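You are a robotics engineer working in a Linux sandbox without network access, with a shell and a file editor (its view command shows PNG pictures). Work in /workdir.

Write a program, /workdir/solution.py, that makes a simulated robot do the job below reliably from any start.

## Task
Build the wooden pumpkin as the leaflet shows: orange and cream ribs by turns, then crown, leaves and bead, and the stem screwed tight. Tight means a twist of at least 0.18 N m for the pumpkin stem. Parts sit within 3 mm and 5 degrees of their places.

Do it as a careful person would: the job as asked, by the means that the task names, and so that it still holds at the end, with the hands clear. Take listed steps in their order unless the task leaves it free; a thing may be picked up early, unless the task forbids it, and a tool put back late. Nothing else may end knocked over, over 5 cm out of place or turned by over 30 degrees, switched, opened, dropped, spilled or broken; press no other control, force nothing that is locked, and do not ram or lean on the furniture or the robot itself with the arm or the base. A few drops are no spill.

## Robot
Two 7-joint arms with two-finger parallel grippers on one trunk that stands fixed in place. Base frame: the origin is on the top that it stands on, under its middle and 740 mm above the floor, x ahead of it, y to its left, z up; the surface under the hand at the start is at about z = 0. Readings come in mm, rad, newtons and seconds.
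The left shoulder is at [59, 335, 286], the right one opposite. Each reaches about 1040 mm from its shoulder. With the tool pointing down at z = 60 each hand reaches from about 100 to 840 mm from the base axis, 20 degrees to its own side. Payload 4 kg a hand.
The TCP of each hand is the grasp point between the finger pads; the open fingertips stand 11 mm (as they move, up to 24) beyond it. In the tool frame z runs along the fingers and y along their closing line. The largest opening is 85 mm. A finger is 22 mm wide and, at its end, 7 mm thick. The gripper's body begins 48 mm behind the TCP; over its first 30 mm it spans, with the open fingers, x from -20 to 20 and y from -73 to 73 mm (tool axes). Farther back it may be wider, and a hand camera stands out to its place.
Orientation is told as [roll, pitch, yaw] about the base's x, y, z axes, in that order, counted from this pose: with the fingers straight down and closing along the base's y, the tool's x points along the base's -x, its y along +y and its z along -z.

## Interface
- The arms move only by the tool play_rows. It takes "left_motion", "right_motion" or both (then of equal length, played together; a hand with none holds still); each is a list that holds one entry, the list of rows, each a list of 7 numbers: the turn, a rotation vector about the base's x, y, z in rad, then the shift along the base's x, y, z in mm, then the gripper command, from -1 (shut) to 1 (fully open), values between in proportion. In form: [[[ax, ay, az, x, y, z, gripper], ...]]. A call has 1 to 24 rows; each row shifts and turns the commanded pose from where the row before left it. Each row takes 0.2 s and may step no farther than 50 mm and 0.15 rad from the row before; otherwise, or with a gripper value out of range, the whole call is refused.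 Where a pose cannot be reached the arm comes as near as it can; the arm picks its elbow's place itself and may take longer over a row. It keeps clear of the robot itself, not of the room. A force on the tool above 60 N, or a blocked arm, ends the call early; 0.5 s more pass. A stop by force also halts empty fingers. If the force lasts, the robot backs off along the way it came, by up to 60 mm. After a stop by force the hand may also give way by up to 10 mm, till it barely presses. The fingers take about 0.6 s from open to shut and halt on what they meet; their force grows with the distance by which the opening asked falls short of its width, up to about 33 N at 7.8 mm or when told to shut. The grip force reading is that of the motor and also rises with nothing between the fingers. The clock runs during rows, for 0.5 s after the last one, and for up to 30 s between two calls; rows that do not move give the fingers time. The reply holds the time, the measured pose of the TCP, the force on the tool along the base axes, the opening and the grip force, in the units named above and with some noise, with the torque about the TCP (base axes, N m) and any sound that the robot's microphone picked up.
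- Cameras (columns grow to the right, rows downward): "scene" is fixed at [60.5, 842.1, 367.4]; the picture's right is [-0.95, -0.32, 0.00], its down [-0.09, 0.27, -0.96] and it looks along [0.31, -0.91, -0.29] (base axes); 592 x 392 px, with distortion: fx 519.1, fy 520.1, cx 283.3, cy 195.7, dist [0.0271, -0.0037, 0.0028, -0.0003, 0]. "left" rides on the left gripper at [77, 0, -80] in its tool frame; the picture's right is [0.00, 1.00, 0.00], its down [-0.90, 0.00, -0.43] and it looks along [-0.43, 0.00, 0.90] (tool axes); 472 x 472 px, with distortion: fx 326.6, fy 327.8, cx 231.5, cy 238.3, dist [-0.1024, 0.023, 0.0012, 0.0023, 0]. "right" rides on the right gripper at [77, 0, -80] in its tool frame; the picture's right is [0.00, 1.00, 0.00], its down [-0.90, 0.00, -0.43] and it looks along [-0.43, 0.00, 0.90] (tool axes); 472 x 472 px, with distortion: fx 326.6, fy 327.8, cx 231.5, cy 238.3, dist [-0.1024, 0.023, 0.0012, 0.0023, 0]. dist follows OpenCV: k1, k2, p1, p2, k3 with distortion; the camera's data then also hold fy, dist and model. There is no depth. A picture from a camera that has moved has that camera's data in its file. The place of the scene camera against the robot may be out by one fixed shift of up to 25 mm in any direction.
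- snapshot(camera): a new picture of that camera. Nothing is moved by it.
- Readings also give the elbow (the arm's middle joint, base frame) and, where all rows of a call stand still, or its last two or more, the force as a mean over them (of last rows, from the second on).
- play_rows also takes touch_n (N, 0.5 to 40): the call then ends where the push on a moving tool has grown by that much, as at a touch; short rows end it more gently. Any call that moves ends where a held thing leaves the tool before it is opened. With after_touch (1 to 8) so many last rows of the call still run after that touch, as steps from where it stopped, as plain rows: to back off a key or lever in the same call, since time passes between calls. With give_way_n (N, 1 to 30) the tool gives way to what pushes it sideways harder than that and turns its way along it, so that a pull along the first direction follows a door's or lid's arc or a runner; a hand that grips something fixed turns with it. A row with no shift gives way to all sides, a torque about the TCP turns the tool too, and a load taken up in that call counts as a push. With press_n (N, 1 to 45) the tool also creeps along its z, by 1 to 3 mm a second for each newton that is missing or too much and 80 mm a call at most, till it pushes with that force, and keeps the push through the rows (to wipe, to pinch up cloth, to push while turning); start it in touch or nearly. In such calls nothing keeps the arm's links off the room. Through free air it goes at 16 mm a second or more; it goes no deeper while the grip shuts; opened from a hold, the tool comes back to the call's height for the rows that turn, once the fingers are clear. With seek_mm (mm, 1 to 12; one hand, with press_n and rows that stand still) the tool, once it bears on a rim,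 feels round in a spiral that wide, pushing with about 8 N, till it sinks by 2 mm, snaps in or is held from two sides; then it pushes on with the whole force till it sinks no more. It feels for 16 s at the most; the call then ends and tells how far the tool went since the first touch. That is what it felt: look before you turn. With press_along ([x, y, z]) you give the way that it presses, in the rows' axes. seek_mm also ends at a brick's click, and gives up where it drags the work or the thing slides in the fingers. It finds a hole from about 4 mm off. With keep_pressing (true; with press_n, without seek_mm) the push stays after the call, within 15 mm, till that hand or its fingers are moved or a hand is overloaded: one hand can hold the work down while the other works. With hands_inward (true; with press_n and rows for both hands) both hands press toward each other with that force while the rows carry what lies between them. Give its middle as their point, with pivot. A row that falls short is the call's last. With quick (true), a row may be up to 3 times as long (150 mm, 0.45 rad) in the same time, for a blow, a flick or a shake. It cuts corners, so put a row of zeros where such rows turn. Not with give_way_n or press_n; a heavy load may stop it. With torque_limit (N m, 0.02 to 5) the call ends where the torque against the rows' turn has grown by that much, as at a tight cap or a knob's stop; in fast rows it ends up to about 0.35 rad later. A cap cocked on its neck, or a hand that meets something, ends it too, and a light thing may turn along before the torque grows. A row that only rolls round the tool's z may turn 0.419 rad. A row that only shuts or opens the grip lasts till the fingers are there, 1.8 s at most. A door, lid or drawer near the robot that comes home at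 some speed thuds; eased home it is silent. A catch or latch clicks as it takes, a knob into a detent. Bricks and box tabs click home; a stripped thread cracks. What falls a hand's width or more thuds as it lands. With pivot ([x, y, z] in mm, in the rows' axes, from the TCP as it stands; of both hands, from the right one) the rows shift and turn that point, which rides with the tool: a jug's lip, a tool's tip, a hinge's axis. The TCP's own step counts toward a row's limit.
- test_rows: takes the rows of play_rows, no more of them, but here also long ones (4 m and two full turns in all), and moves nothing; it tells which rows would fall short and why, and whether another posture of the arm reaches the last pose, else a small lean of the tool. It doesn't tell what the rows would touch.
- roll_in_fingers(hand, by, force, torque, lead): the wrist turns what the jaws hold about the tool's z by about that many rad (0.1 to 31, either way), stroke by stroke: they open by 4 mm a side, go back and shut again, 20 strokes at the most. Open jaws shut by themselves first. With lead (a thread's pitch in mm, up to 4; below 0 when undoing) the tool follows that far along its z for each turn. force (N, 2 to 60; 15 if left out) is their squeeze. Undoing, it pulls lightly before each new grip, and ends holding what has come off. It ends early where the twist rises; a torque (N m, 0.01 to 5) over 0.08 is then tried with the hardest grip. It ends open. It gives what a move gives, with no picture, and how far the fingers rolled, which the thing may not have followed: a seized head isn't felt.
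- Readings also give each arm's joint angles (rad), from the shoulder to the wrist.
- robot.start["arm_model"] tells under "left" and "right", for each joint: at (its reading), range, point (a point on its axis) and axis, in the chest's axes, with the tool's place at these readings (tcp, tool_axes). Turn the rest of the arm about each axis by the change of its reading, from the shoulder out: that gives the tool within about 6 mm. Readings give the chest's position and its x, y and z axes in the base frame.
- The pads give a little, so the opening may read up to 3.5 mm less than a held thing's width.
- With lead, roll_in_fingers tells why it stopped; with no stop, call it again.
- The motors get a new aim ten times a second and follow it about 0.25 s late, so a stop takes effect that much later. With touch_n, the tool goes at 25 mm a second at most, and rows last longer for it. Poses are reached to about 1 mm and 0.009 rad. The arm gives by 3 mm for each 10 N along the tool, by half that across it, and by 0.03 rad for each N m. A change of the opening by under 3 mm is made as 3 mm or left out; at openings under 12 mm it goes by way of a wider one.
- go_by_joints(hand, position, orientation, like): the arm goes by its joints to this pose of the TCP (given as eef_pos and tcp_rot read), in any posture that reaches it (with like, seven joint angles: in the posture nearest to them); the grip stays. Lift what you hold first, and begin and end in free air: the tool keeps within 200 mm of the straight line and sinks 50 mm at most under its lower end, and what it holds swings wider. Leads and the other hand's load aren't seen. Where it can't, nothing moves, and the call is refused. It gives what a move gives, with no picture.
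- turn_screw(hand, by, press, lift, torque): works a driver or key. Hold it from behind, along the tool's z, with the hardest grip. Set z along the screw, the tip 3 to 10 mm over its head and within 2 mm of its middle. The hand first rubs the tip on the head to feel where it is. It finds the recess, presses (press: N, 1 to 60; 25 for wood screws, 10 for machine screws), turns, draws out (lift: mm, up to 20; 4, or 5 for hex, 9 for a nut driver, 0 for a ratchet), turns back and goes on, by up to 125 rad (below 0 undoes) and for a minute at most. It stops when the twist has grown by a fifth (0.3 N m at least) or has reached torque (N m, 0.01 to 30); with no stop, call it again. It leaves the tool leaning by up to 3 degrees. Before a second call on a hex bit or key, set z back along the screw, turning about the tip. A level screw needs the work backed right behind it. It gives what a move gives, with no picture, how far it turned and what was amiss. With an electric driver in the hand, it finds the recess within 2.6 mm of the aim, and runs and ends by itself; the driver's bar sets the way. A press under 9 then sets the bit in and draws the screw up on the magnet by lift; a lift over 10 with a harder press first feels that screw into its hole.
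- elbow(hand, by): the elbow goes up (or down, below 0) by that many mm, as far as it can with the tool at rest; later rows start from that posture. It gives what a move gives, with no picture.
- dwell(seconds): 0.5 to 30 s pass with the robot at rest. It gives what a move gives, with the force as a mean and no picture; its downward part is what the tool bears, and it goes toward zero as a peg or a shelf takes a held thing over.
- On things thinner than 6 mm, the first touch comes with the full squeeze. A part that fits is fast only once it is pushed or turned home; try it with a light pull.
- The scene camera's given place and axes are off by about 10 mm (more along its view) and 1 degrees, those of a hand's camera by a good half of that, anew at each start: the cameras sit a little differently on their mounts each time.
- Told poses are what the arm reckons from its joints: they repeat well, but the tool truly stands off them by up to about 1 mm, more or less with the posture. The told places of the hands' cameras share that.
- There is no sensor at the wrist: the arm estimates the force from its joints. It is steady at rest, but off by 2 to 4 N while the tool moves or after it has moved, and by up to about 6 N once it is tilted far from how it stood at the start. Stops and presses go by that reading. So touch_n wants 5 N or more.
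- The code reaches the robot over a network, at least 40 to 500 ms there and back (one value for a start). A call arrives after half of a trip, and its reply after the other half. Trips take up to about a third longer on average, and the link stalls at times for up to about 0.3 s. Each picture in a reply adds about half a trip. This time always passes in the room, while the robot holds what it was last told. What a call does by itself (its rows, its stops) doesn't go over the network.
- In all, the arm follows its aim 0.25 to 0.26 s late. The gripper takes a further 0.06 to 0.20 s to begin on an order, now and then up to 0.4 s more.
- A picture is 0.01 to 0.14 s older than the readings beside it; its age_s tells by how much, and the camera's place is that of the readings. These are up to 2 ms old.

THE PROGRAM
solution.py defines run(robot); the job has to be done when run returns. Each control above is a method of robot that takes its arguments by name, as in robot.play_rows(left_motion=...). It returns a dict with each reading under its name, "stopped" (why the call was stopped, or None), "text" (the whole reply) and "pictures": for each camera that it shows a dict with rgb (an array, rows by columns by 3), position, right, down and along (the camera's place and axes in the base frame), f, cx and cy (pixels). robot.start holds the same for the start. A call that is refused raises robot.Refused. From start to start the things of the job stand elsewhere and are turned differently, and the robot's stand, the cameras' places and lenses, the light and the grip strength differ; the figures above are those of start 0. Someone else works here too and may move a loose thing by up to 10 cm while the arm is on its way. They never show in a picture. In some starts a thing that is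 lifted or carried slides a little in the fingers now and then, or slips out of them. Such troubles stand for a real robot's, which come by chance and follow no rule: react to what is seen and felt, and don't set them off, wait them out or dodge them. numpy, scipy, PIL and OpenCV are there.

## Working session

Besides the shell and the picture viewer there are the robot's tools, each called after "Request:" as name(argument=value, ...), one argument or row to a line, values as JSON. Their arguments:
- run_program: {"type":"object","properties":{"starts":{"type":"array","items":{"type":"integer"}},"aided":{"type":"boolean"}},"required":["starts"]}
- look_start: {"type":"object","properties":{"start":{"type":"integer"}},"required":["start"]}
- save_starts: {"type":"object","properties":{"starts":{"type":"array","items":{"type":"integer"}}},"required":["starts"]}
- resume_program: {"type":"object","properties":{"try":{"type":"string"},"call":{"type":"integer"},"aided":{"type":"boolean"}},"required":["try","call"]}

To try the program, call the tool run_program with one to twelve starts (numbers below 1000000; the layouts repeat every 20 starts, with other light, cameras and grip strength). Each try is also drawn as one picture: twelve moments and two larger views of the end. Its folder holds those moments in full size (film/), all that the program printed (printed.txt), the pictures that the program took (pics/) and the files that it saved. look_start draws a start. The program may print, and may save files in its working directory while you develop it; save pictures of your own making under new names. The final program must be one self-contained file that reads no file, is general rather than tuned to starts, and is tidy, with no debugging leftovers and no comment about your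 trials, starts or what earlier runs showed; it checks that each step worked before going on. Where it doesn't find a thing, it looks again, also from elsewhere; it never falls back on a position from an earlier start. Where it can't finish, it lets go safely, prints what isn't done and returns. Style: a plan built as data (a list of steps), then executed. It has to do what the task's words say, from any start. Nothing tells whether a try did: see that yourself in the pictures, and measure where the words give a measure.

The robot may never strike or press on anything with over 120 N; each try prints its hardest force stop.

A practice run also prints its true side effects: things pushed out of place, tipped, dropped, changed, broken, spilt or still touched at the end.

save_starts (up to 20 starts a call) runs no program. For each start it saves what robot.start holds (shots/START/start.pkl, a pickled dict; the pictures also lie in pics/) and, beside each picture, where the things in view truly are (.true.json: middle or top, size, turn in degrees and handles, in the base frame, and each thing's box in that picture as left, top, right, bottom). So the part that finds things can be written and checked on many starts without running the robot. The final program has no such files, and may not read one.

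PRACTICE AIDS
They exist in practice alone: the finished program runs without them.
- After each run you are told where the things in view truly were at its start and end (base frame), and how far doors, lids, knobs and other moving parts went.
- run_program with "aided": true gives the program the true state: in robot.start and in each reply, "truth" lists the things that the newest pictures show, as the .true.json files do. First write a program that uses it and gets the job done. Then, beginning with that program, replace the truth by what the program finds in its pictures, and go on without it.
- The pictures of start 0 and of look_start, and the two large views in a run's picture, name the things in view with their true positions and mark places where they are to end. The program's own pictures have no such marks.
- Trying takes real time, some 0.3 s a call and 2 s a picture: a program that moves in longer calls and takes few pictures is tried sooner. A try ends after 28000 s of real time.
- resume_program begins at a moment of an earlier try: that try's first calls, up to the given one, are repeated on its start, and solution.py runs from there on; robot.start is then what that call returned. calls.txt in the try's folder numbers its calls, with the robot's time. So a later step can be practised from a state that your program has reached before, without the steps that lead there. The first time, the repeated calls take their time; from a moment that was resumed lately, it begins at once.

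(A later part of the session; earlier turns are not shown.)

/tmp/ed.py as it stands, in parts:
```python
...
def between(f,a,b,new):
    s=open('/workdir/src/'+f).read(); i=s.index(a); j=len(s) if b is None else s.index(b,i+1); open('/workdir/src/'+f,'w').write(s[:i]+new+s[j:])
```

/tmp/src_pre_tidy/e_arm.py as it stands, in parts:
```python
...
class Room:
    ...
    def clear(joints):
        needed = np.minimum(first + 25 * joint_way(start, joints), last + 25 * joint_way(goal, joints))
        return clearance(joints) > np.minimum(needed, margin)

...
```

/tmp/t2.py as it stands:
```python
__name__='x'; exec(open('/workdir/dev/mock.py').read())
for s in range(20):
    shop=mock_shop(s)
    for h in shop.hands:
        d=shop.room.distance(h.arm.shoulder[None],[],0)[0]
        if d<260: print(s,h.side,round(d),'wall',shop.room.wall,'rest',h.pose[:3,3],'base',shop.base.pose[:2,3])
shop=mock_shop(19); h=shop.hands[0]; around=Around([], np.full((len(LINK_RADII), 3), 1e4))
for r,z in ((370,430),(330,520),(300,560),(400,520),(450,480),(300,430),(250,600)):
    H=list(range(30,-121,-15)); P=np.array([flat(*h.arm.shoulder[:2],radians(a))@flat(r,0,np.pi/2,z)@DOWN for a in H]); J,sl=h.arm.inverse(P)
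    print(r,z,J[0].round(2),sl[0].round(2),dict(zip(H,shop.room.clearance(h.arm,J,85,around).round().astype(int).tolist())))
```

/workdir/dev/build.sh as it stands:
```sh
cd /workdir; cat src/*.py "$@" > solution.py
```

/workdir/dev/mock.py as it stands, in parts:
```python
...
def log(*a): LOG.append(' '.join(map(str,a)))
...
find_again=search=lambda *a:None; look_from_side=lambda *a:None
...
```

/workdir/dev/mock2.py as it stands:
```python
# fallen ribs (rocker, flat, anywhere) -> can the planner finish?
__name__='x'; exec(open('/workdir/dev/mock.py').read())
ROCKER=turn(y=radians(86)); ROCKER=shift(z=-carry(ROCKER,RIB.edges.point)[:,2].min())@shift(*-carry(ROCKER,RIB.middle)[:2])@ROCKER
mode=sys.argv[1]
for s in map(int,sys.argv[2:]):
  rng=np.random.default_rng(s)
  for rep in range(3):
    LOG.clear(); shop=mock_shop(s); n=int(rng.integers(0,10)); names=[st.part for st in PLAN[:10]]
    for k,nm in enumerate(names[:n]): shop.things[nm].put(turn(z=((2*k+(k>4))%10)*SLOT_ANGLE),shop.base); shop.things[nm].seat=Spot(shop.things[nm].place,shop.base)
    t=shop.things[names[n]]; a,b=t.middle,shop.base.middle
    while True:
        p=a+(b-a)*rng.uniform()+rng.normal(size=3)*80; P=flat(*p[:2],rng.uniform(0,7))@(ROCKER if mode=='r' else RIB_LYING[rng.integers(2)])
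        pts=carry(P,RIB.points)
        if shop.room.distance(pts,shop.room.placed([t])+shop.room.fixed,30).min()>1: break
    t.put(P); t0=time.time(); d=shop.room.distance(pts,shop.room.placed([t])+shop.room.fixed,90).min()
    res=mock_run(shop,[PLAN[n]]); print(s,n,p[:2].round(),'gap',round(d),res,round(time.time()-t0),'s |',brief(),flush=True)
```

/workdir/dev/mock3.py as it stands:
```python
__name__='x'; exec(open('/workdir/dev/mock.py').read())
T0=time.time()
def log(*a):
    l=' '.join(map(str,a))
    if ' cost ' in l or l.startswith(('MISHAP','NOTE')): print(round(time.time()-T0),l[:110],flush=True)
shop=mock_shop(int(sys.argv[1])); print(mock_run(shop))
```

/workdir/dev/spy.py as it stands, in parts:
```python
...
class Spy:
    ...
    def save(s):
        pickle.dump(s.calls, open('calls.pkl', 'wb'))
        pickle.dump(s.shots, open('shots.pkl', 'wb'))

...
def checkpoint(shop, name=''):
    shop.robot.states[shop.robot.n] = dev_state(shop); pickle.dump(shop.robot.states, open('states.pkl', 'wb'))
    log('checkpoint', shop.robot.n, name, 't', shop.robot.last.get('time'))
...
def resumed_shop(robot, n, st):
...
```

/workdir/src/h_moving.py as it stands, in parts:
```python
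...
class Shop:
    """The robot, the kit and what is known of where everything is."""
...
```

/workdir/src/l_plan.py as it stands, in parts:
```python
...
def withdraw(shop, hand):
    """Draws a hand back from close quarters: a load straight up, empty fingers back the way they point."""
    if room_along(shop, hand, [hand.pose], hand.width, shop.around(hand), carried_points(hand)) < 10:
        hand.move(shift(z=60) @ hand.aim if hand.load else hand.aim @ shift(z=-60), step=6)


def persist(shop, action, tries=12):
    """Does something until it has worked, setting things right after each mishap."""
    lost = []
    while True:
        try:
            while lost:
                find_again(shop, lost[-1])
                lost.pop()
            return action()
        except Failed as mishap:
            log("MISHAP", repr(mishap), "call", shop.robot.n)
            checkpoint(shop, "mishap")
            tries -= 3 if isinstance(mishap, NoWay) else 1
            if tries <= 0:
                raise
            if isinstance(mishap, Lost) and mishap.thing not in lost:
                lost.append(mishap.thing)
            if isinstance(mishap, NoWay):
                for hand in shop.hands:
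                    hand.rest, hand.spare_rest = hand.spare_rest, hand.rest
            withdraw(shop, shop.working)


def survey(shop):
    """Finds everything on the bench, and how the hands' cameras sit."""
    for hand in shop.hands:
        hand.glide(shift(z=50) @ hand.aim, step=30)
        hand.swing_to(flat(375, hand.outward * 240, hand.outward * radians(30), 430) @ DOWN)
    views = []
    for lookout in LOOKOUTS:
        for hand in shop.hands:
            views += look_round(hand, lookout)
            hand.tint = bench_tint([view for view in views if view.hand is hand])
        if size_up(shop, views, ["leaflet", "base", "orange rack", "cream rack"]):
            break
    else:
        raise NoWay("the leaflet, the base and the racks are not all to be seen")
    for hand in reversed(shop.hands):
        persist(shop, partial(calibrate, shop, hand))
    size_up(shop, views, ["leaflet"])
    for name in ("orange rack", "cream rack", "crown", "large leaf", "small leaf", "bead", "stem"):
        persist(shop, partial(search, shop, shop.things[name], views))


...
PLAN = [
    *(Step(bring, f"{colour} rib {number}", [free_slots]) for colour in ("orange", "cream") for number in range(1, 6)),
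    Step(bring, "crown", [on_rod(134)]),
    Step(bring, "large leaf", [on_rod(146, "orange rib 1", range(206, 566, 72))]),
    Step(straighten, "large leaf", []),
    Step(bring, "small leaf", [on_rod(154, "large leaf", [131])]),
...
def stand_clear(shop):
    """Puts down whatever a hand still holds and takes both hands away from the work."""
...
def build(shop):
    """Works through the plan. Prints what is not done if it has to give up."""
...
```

```bash
cd /workdir; cat > /tmp/tidy2.py <<'EOF'
exec(open('/workdir/dev/ed.py').read())
between('l_plan.py','def persist(','def survey(','''def persist(shop, action, patience=12):
    """Does something until it has worked, setting things right after each mishap."""
    lost, mishaps = [], 0
    while True:
        try:
            if mishaps:
                withdraw(shop, shop.working)
            while lost:
                find_again(shop, lost[-1])
                lost.pop()
            return action()
        except (Failed, shop.robot.Refused) as mishap:
            log("MISHAP", repr(mishap), "call", shop.robot.n)
            checkpoint(shop, "mishap")
            mishaps += 3 if isinstance(mishap, NoWay) else 1
            if mishaps >= patience:
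                raise
            if isinstance(mishap, Lost) and mishap.thing not in lost:
                lost.append(mishap.thing)
            if isinstance(mishap, NoWay):
                for hand in shop.hands:
                    hand.rest, hand.spare_rest = hand.spare_rest, hand.rest


''')
EOF
python /tmp/tidy2.py
cat >> dev/spy.py <<'EOF'

def FORCE(hand): return np.array(hand.robot.last.get(hand.side + '_wrist_force', 0))
def run(robot):
    robot = Spy(robot)
    try:
        if globals().get("SURVEY_ONLY"): PLAN.clear()
        if "STATE" in globals():
            shop = resumed_shop(robot, STATE_N, STATE); globals()['survey'] = lambda shop: None
        else: shop = Shop(robot)
        build(shop); robot.save()
        if shop.room.wall is not None: stand_clear(shop)
    finally:
        robot.save()
EOF
cat > dev/final.sh <<'EOF'
cd /workdir; cat src/*.py | grep -Ev '^ *(log|checkpoint)\(' > ${1:-solution.py}; python -m py_compile ${1:-solution.py} && awk 'length($0)>120{print "LONG",NR}' ${1:-solution.py}
EOF
sh dev/final.sh /tmp/final.py; wc /tmp/final.py; grep -n "log(\|checkpoint\|true_offset\|Spy\|FORCE\|time\." /tmp/final.py; cat dev/r11.py; cat dev/mock.py; cat dev/t2.py; cat dev/data.py
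```

```text
  2304  13977 111650 /tmp/final.py
526:    red, green, blue = np.log(view.blurred() + 4).transpose(2, 0, 1)
2271:    """Takes these steps; one that is already done, and still holds, takes no time."""
exec(open('/workdir/dev/render.py').read())
def grounded(shape,P): return shift(z=-carry(P,shape.edges.point)[:,2].min())@shift(*-carry(P,shape.middle)[:2])@P
shop=seeing_shop(int(sys.argv[1]),9); t=shop.things['cream rib 5']; t.put(flat(450,-250,1)@grounded(RIB,turn(y=radians(86))))
b=shop.things['bead']; b.put(flat(*b.middle[:2],1)@grounded(BEAD,turn(x=np.pi/2)))
_bt=base_turned; cnt=[0]
def base_turned(shop,hand): cnt[0]+=1; _bt(shop,hand); return cnt[0]>5
try:
    for k in range(9,len(PLAN)): persist(shop,partial(carry_out,shop,PLAN[:k+1]),3)
except Failed as e: print('FAILED',e)
stand_clear(shop)
print('\n'.join(l[:130] for l in LOG if not 'measure' in l))
# kinematic mock: plans the whole job for true layouts (optionally with things moved), no vision, no physics
exec(open('/workdir/dev/data.py').read())
LOG=[]
def log(*a): LOG.append(' '.join(map(str,a)))
def play(self,poses,**o):
    if len(poses): self.aim=self.pose=poses[-1]; self.force=self.moment=0; self.robot.last['time']+=0.2*len(poses)+0.7
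    self.width=self.opening if self.opening else getattr(self,'gw',6)
Hand.press=lambda s,p,*a,**k:s.play(p); Hand.play=play; Hand.twisted=False; Hand.look=lambda s:None; Hand.wait=lambda s,*a:None
measure=lambda *a:None; check_hold=lambda *a:True; true_offset=lambda *a:''; base_turned=lambda *a:True; sits=lambda *a:True
_close=close_on
def close_on(shop,thing,hand,grasp): hand.gw=grasp.width; _close(shop,thing,hand,grasp)
def enter(shop,hand,place,offset): hand.move(shop.base.pose@place@inv(hand.load.place)); return True
find_again=search=lambda *a:None; look_from_side=lambda *a:None
def mock_shop(s):
    d=pickle.load(open(f'/workdir/shots/{s%20}/start.pkl','rb')); FakeRobot.last={'time':0}; shop=Shop(FakeRobot(d)); P=truth_poses(TRUTHS[s%20])
    for n,p in P.items(): shop.things[n].put(p)
    if 'leaflet' not in P: c=P['cream rack']; shop.things['leaflet'].put(c@shift(290,-200)@turn(z=-np.pi/2))
    u=-P['cream rack'][:3,1]; mid=P['cream rack'][:3,3]+P['cream rack'][:3,0]*290.5; v=np.cross((0,0,1),u)
    shop.room.wall=np.append(u,u@mid+475); shop.room.bench=anticlockwise(np.array([mid+a*u+b*v for a,b in ((-365,-700),(480,-700),(480,700),(-365,700))])[:,:2])
    choose_rests(shop)
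    for h in shop.hands: h.aim=h.pose=h.arm.forward(h.rest[None])[0][0]
    return shop
def brief():
    L=[l.split(' call')[0] if ' cost ' in l else '<'+l[:70]+'>' for l in LOG if ' cost ' in l or l.startswith(('MISHAP','NOTE'))]
    return ' '.join(l.replace('orange rib ','o').replace('cream rib ','c').replace(' left cost ','L').replace(' right cost ','R').replace(' to base','').replace(' to ','>').replace(' leaf','') for l in L)
def mock_run(shop,steps=None):
    try:
        for action,part,details in steps or PLAN: persist(shop,partial(action,shop,shop.things[part],*details),tries=8)
        return 'ok'
    except Failed as e: return 'FAILED '+str(e)
if __name__=='__main__':
  for s in map(int,sys.argv[1:]):
    LOG.clear(); shop=mock_shop(s); t0=time.time(); res=mock_run(shop)
    print(s,res,round(time.time()-t0),'s sim',round(shop.robot.last['time']),'|',brief(),flush=True)
exec(open('/workdir/dev/data.py').read())
import glob
ALL=sorted(d.split('/')[-1] for d in glob.glob('/workdir/runs/0[12]*') if d.split('/')[-1][:3]>='019' and not d.split('/')[-1].startswith('024'))
k,n=map(int,sys.argv[1:3]); L=[]; log=lambda *a:L.append(a)
for run in ALL[k::n]:
  try: shop,views,P=survey_of(run)
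  except Exception as e: print(run,e); continue
  T=shop.things; out=[]
  for h in shop.hands: h.tint=bench_tint([v for v in views if v.hand is h])
  if 'leaflet' not in P: c=P['cream rack']; P['leaflet']=c@shift(290,-200)@turn(z=-np.pi/2)
  shop.room.bench=bench_outline(views)
  for name in sys.argv[3:]:
    name=name.replace('_',' '); t=T[name]; p=guess_pose(shop,t,views); sc=L[-1][2]
    false=0
    if name in P and name in ('leaflet','base'):
        guess_pose(shop,t,views,np.float32(norm((GRID-carry(P[name],t.shape.middle))[...,:2],axis=-1)>t.shape.high[1]*0.6)); false=L[-1][2]
    t.put(p)
    if p is None or name not in P: out.append(f'{name[:3]} {sc:.2f} none'); continue
    d=(carry(p,t.shape.middle)-carry(P[name],t.shape.middle))[:2]; a=np.degrees(wrap(yaw_of(p)-yaw_of(P[name]))) if t.shape not in ROUND else 0
    out.append(f'{name[:3]} {sc:.2f}/{false:.2f} {norm(d):3.0f} {a:4.0f}')
  print(run[9:],' | '.join(out),flush=True)
exec(open('/workdir/dev/off.py').read())
RUNS=[f'019_start{s}' for s in (101,104,105,106,109,110,111,112,114,116,118,119)]+['014_start0','014_start2','014_start3','014_start8','015_start7','018_start13','009_start15','011_start17']+[f'020_start{s}' for s in (121,124,126,128,129,130,131,133,137,139)]
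TRUTHS=pickle.load(open('/workdir/dev/truths.pkl','rb'))
class FakeRobot:
    Refused=KeyError; n=0; last={'time':0}; truth=[]
    def __init__(s,d): s.start=d
def survey_of(run):
    S=load(run); d=dict(S[0]['read']); d['pictures']={s['cam']:s['pic'] for s in S[:3]}
    shop=Shop(FakeRobot(d))
    P=truth_poses(TRUTHS[int(run.split('start')[1])%20])
    return shop,[view_of(shop,s) for s in S[3:13]],P
def view_of(shop,s):
    h=shop.hands[s['cam']=='right']; h.load,l=None,h.load; h.note({**s['read'],'stopped':None}); h.load=l; shop.robot.truth=s['truth']; return View(s['pic'],h)
_spy=open('/workdir/dev/spy.py').read(); exec(_spy[_spy.index('TRUE_NAMES ='):]); log=print; checkpoint=lambda *a:None
def state_of(run,n=None):
    """shop as at the last checkpoint <= n, and shots by call number"""
    S=load(run); ST=pickle.load(open(f'/workdir/runs/{run}/states.pkl','rb')); k=max(k for k in ST if n is None or k<=n); st=ST[k]
    d=dict(S[0]['read']); d['pictures']={s['cam']:s['pic'] for s in S[:3]}; shop=Shop(FakeRobot(d)); A=lambda a: None if a is None else np.array(a)
    C=[c for c in pickle.load(open(f'/workdir/runs/{run}/calls.pkl','rb')) if c[0]<=k]
    by={**shop.things, **{h.side: h for h in shop.hands}, None: None}
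    for h in shop.hands: h.note({**C[-1][3]})
    for nm,(p,s) in st['things'].items(): shop.things[nm].put(A(p),by[s])
    for h,t in zip(shop.hands,st['tints']):
        a,h.opening,m,h.calibrated,r,c,l,g=st['hands'][h.side]; h.grasp=g and Grasp(A(g[0]),*g[1:]); h.aim,h.mounting,h.rest,h.camera,h.load,h.tint=A(a),A(m),A(r),A(c),by[l],A(t)
    for nm,v in st['seats'].items(): shop.things[nm].seat=v and Spot(A(v[0]),by[v[1]])
    shop.room.bench=A(st['bench']); shop.room.wall=A(st['wall']); shop.working=by[st['working']]; choose_rests(shop)
    return shop,{s['n']:s for s in S}
```

```bash
cd /workdir; export OMP_NUM_THREADS=1; sed -i 's/tries=8/patience=8/' dev/mock.py dev/mock2.py dev/mock3.py; head -5 dev/off.py
(timeout 500 python dev/r11.py 4 | tail -25) & (timeout 500 python dev/mock.py 6 19 9 | cut -c1-420); wait
```

```text
import glob,pickle,sys,time,json
for f in sorted(glob.glob('/workdir/src/*.py')): exec(compile(open(f).read(),f,'exec'))
exec(open('/workdir/dev/stub.py').read())
np.set_printoptions(precision=2, suppress=True, linewidth=200)
def load(run): return pickle.load(open(f'/workdir/runs/{run}/shots.pkl','rb'))
   gripped True 23 23 0
   stroke 23.04 [226.01  15.9  242.79] 23 0
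   stroke 20.94 [226.01  15.9  242.79] 23 0
   stroke 18.85 [226.01  15.9  242.79] 23 0
   stroke 16.76 [226.01  15.9  242.79] 23 0
   stroke 14.66 [226.01  15.9  242.79] 23 0
   stroke 12.57 [226.01  15.9  242.79] 23 0
   stroke 10.47 [226.01  15.9  242.79] 23 0
   stroke 8.38 [226.01  15.9  242.79] 23 0
   stroke 6.28 [226.01  15.9  242.79] 23 0
   stroke 4.19 [226.01  15.9  242.79] 23 0
   stroke 2.09 [226.01  15.9  242.79] 23 0
   stroke 0.0 [226.01  15.9  242.79] 23 0
   stroke -0.21 [226.01  15.9  242.79] 23 0
      base turned? 0.43 453 0.0 [-1.59 -0.62 -5.76]
   stroke -0.42 [226.01  15.9  242.79] 23 0
      base turned? 0.46 495 0.0 [-1.77 -0.01 -4.84]
   stroke -0.63 [226.01  15.9  242.79] 23 0
      base turned? 0.47 486 -0.1 [-1.66  0.42 -3.83]
   stroke -0.84 [226.01  15.9  242.79] 23 0
      base turned? 0.47 486 0.0 [-1.63  0.54 -4.69]
   stroke -1.05 [226.01  15.9  242.79] 23 0
      base turned? 0.46 486 0.0 [-1.34  1.04 -5.8 ]
   stroke -1.26 [226.01  15.9  242.79] 23 0
      base turned? 0.45 468 -0.1 [-1.04  1.41 -5.74]
6 ok 128 s sim 512 | o1L0.6 o2L0.76 o3R0.93 o4R0.27 o5R0.29 c1R2.81 c2R2.47 c3R2.21 c4R2.19 c5R2.52 crownR0.79 largeR18.83 <MISHAP NoWay('the right hand has no clear way') call 0> largeR18.84>[ 500. -300.    0.] <MISHAP NoWay('the right hand has no clear way') call 0> <NOTE drag large left press 5.87 [-49.5 -49.5   0. ] call 0> largeL0.84 smallR6.88 <NOTE drag bead left press 7.5 [ 9.06 33.81  0.  ] call 0> beadL5.79
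19 ok 36 s sim 578 | o1L0.66 o2L0.72 o3L0.93 o4L1.23 o5R1.36 c1R3.08 c2R2.71 c3R2.49 c4R2.83 c5R3.19 crownL2.65 <NOTE drag large left press 7.18 [-35.   -60.62   0.  ] call 0> largeL3.52 smallR11.19>[ 450. -250.    0.] smallR0.85 beadR6.3 <NOTE drag stem left push 7.4 [ 27.18 101.42   0.  ] call 0> stemL8.04>[311.22  69.44  14.57] stemL4.98>[ 350. -200.    0.] stemR1.99
9 ok 30 s sim 552 | o1L1.68 o2L1.56 o3L1.86 o4L8.14>hand o4R5.67 <NOTE shift base left [36.37 21.    0.  ] call 0> o5L3.51 c1L0.56 c2L0.62 c3L1.36 c4R4.77 c5L8.21 crownL1.72 largeL1.72 smallR1.92>[ 450. -150.    0.] smallL4.92 beadL1.22 stemL1.47>[ 319.44 -161.22   14.57] stemL4.89>[ 300. -150.    0.] stemL1.36
```

```bash
cd /workdir; export OMP_NUM_THREADS=1; (timeout 560 python dev/t2.py 0 4 leaflet base orange_rack cream_rack crown large_leaf small_leaf bead stem > /tmp/t2a.txt 2>&1) & (timeout 560 python dev/t2.py 1 4 leaflet base orange_rack cream_rack crown large_leaf small_leaf bead stem > /tmp/t2b.txt 2>&1); wait; cat /tmp/t2a.txt /tmp/t2b.txt | sed 's/\/0.00//g; s/  */ /g'
```

```text
101 lea 0.91/0.35 2 -1 | bas 0.83/0.56 3 0 | ora 0.54 2 -2 | cre 0.67 8 -1 | cro 0.63 3 0 | lar 0.72 2 -1 | sma 0.65 6 -0 | bea 0.59 8 0 | ste 0.69 11 1
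109 lea 0.88/0.66 3 1 | bas 0.78/0.50 7 0 | ora 0.50 9 -2 | cre 0.56 1 -3 | cro 0.46 2 0 | lar 0.00 none | sma 0.71 2 4 | bea 0.58 3 0 | ste 0.82 2 1
114 lea 0.91/0.40 7 1 | bas 0.81/0.53 9 0 | ora 0.52 6 1 | cre 0.63 6 -1 | cro 0.62 9 0 | lar 0.55 7 3 | sma 0.67 2 -6 | bea 0.61 5 0 | ste 0.68 9 1
121 lea 0.91/0.36 10 -0 | bas 0.84/0.59 3 0 | ora 0.54 4 -2 | cre 0.60 6 0 | cro 0.67 12 0 | lar 0.66 11 -1 | sma 0.59 3 -9 | bea 0.69 7 0 | ste 0.65 14 -3
128 lea 0.89/0.62 13 0 | bas 0.82/0.53 7 0 | ora 0.51 10 -2 | cre 0.58 5 0 | cro 0.54 7 0 | lar 0.00 none | sma 0.70 2 7 | bea 0.59 5 0 | ste 0.70 6 -180
133 lea 0.89/0.45 1 -1 | bas 0.82/0.54 2 0 | ora 0.53 4 -1 | cre 0.60 3 -1 | cro 0.63 2 0 | lar 0.01 none | sma 0.87 3 -0 | bea 0.88 3 0 | ste 0.88 2 -1
140 lea 0.91/0.31 5 -1 | bas 0.84/0.56 2 0 | ora 0.52 2 -1 | cre 0.60 3 -1 | cro 0.81 3 0 | lar 0.51 6 -5 | sma 0.66 6 6 | bea 0.55 6 0 | ste 0.66 1 170
148 lea 0.89/0.60 7 0 | bas 0.87/0.55 1 0 | ora 0.52 10 0 | cre 0.61 2 0 | cro 0.52 13 0 | lar 0.00 none | sma 0.79 1 3 | bea 0.79 1 0 | ste 0.83 4 172
151 lea 0.82/0.53 4 -1 | bas 0.82/0.50 5 0 | ora 0.47 4 -1 | cre 0.61 2 -2 | cro 0.73 11 0 | lar 0.58 12 -1 | sma 0.74 3 -1 | bea 0.76 2 0 | ste 0.69 3 -2
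156 lea 0.87/0.40 2 0 | bas 0.85/0.53 5 0 | ora 0.53 3 -1 | cre 0.60 1 -2 | cro 0.48 11 0 | lar 0.29 none | sma 0.78 3 0 | bea 0.85 2 0 | ste 0.86 1 -1
167 lea 0.91/0.53 1 1 | bas 0.83/0.47 1 0 | ora 0.58 1 1 | cre 0.59 3 1 | cro 0.73 4 0 | lar 0.82 3 0 | sma 0.70 8 1 | bea 0.69 5 0 | ste 0.65 6 -157
165 lea 0.89/0.61 1 0 | bas 0.88/0.55 5 0 | ora 0.53 6 -2 | cre 0.55 5 1 | cro 0.41 11 0 | lar 0.60 8 0 | sma 0.77 3 4 | bea 0.86 1 0 | ste 0.88 0 -1
171 lea 0.81/0.53 2 -1 | bas 0.82/0.47 3 0 | ora 0.46 3 -1 | cre 0.59 3 0 | cro 0.80 2 0 | lar 0.69 3 -1 | sma 0.56 16 174 | bea 0.50 84 0 | ste 0.28 none
178 lea 0.90/0.47 2 -1 | bas 0.89/0.52 7 0 | ora 0.53 9 -1 | cre 0.61 2 -1 | cro 0.66 15 0 | lar 0.46 8 -2 | sma 0.72 5 1 | bea 0.77 3 0 | ste 0.81 2 -1
189 lea 0.87/0.63 3 -0 | bas 0.80/0.53 6 0 | ora 0.52 6 -1 | cre 0.57 2 -4 | cro 0.68 8 0 | lar 0.00 none | sma 0.68 6 2 | bea 0.64 4 0 | ste 0.64 3 -2
200 lea 0.91/0.37 8 1 | bas 0.81/0.57 7 0 | ora 0.53 6 -1 | cre 0.55 9 -1 | cro 0.62 8 0 | lar 0.16 none | sma 0.54 5 -29 | bea 0.50 10 0 | ste 0.57 9 0
213 lea 0.87/0.48 9 0 | bas 0.85/0.54 6 0 | ora 0.51 9 0 | cre 0.60 2 1 | cro 0.54 11 0 | lar 0.02 none | sma 0.83 2 -1 | bea 0.87 2 0 | ste 0.89 3 -1
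104 lea 0.91/0.40 13 -0 | bas 0.79/0.58 12 0 | ora 0.55 7 1 | cre 0.55 10 -1 | cro 0.60 13 0 | lar 0.55 11 0 | sma 0.52 16 171 | bea 0.39 86 0 | ste 0.44 341 -109
110 lea 0.89/0.38 13 -1 | bas 0.82/0.49 7 0 | ora 0.53 14 -2 | cre 0.58 11 -2 | cro 0.57 19 0 | lar 0.33 23 1 | sma 0.62 13 0 | bea 0.54 10 0 | ste 0.59 1141 141
116 lea 0.85/0.40 8 0 | bas 0.87/0.56 10 0 | ora 0.49 12 1 | cre 0.58 5 1 | cro 0.44 24 0 | lar 0.28 none | sma 0.78 7 -1 | bea 0.71 4 0 | ste 0.81 3 0
124 lea 0.92/0.39 2 -0 | bas 0.80/0.56 6 0 | ora 0.55 4 -1 | cre 0.56 2 -2 | cro 0.63 5 0 | lar 0.79 3 -2 | sma 0.53 8 -2 | bea 0.67 6 0 | ste 0.72 6 -103
129 lea 0.87/0.64 5 1 | bas 0.78/0.51 7 0 | ora 0.51 6 -1 | cre 0.56 4 -2 | cro 0.59 5 0 | lar 0.00 none | sma 0.71 4 5 | bea 0.63 6 0 | ste 0.73 4 -4
020_start136 [Errno 2] No such file or directory: '/workdir/runs/020_start136/shots.pkl'
142 lea 0.91/0.33 2 0 | bas 0.91/0.52 1 0 | ora 0.52 3 1 | cre 0.62 1 0 | cro 0.79 5 0 | lar 0.68 5 -1 | sma 0.73 3 -1 | bea 0.78 3 0 | ste 0.83 2 4
153 lea 0.87/0.45 2 -1 | bas 0.84/0.56 1 0 | ora 0.51 4 -1 | cre 0.58 4 -1 | cro 0.49 5 0 | lar 0.00 none | sma 0.83 3 2 | bea 0.84 3 0 | ste 0.81 3 -2
152 lea 0.87/0.41 6 0 | bas 0.87/0.50 8 0 | ora 0.54 4 -1 | cre 0.54 6 -1 | cro 0.80 1 0 | lar 0.78 4 -1 | sma 0.60 12 8 | bea 0.37 6 0 | ste 0.54 12 4
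158 lea 0.91/0.49 2 0 | bas 0.90/0.55 2 0 | ora 0.53 6 -0 | cre 0.60 3 -1 | cro 0.65 12 0 | lar 0.41 8 -2 | sma 0.81 2 0 | bea 0.81 1 0 | ste 0.79 3 -0
168 lea 0.88/0.62 3 -1 | bas 0.89/0.54 1 0 | ora 0.52 5 -1 | cre 0.58 1 0 | cro 0.62 1 0 | lar 0.00 none | sma 0.68 2 1 | bea 0.67 5 0 | ste 0.64 4 178
166 lea 0.91/0.70 54 -11 | bas 0.91/0.46 4 0 | ora 0.57 4 -1 | cre 0.62 5 0 | cro 0.77 4 0 | lar 0.74 3 177 | sma 0.66 7 -1 | bea 0.77 7 0 | ste 0.65 6 2
172 lea 0.88/0.43 3 0 | bas 0.92/0.48 1 0 | ora 0.55 0 -2 | cre 0.55 1 0 | cro 0.75 5 0 | lar 0.73 6 0 | sma 0.72 2 -179 | bea 0.49 5 0 | ste 0.50 2 -5
179 lea 0.91/0.60 2 1 | bas 0.84/0.46 3 0 | ora 0.58 1 -1 | cre 0.62 2 2 | cro 0.62 6 0 | lar 0.61 5 1 | sma 0.65 4 5 | bea 0.41 124 0 | ste 0.47 14 -10
192 lea 0.88/0.41 7 1 | bas 0.88/0.52 11 0 | ora 0.53 2 -1 | cre 0.54 18 0 | cro 0.78 3 0 | lar 0.71 2 1 | sma 0.66 30 -177 | bea 0.37 442 0 | ste 0.60 32 5
202 lea 0.91/0.37 10 -0 | bas 0.82/0.54 13 0 | ora 0.49 11 -1 | cre 0.65 11 -1 | cro 0.58 19 0 | lar 0.42 13 -0 | sma 0.56 11 175 | bea 0.44 9 0 | ste 0.55 12 2
217 lea 0.89/0.46 6 -1 | bas 0.91/0.52 5 0 | ora 0.53 7 -0 | cre 0.61 3 -2 | cro 0.69 11 0 | lar 0.08 none | sma 0.78 8 -176 | bea 0.71 4 0 | ste 0.77 5 -3
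```

```bash
cd /workdir; sh dev/build.sh dev/spy.py; python -m py_compile solution.py; rm -rf /tmp/src_027; cp -r src /tmp/src_027; grep -c "DROP" solution.py; df -h /workdir | tail -1
```

```text
0
/dev/vda        252G  8.8G   73G  11% /
```

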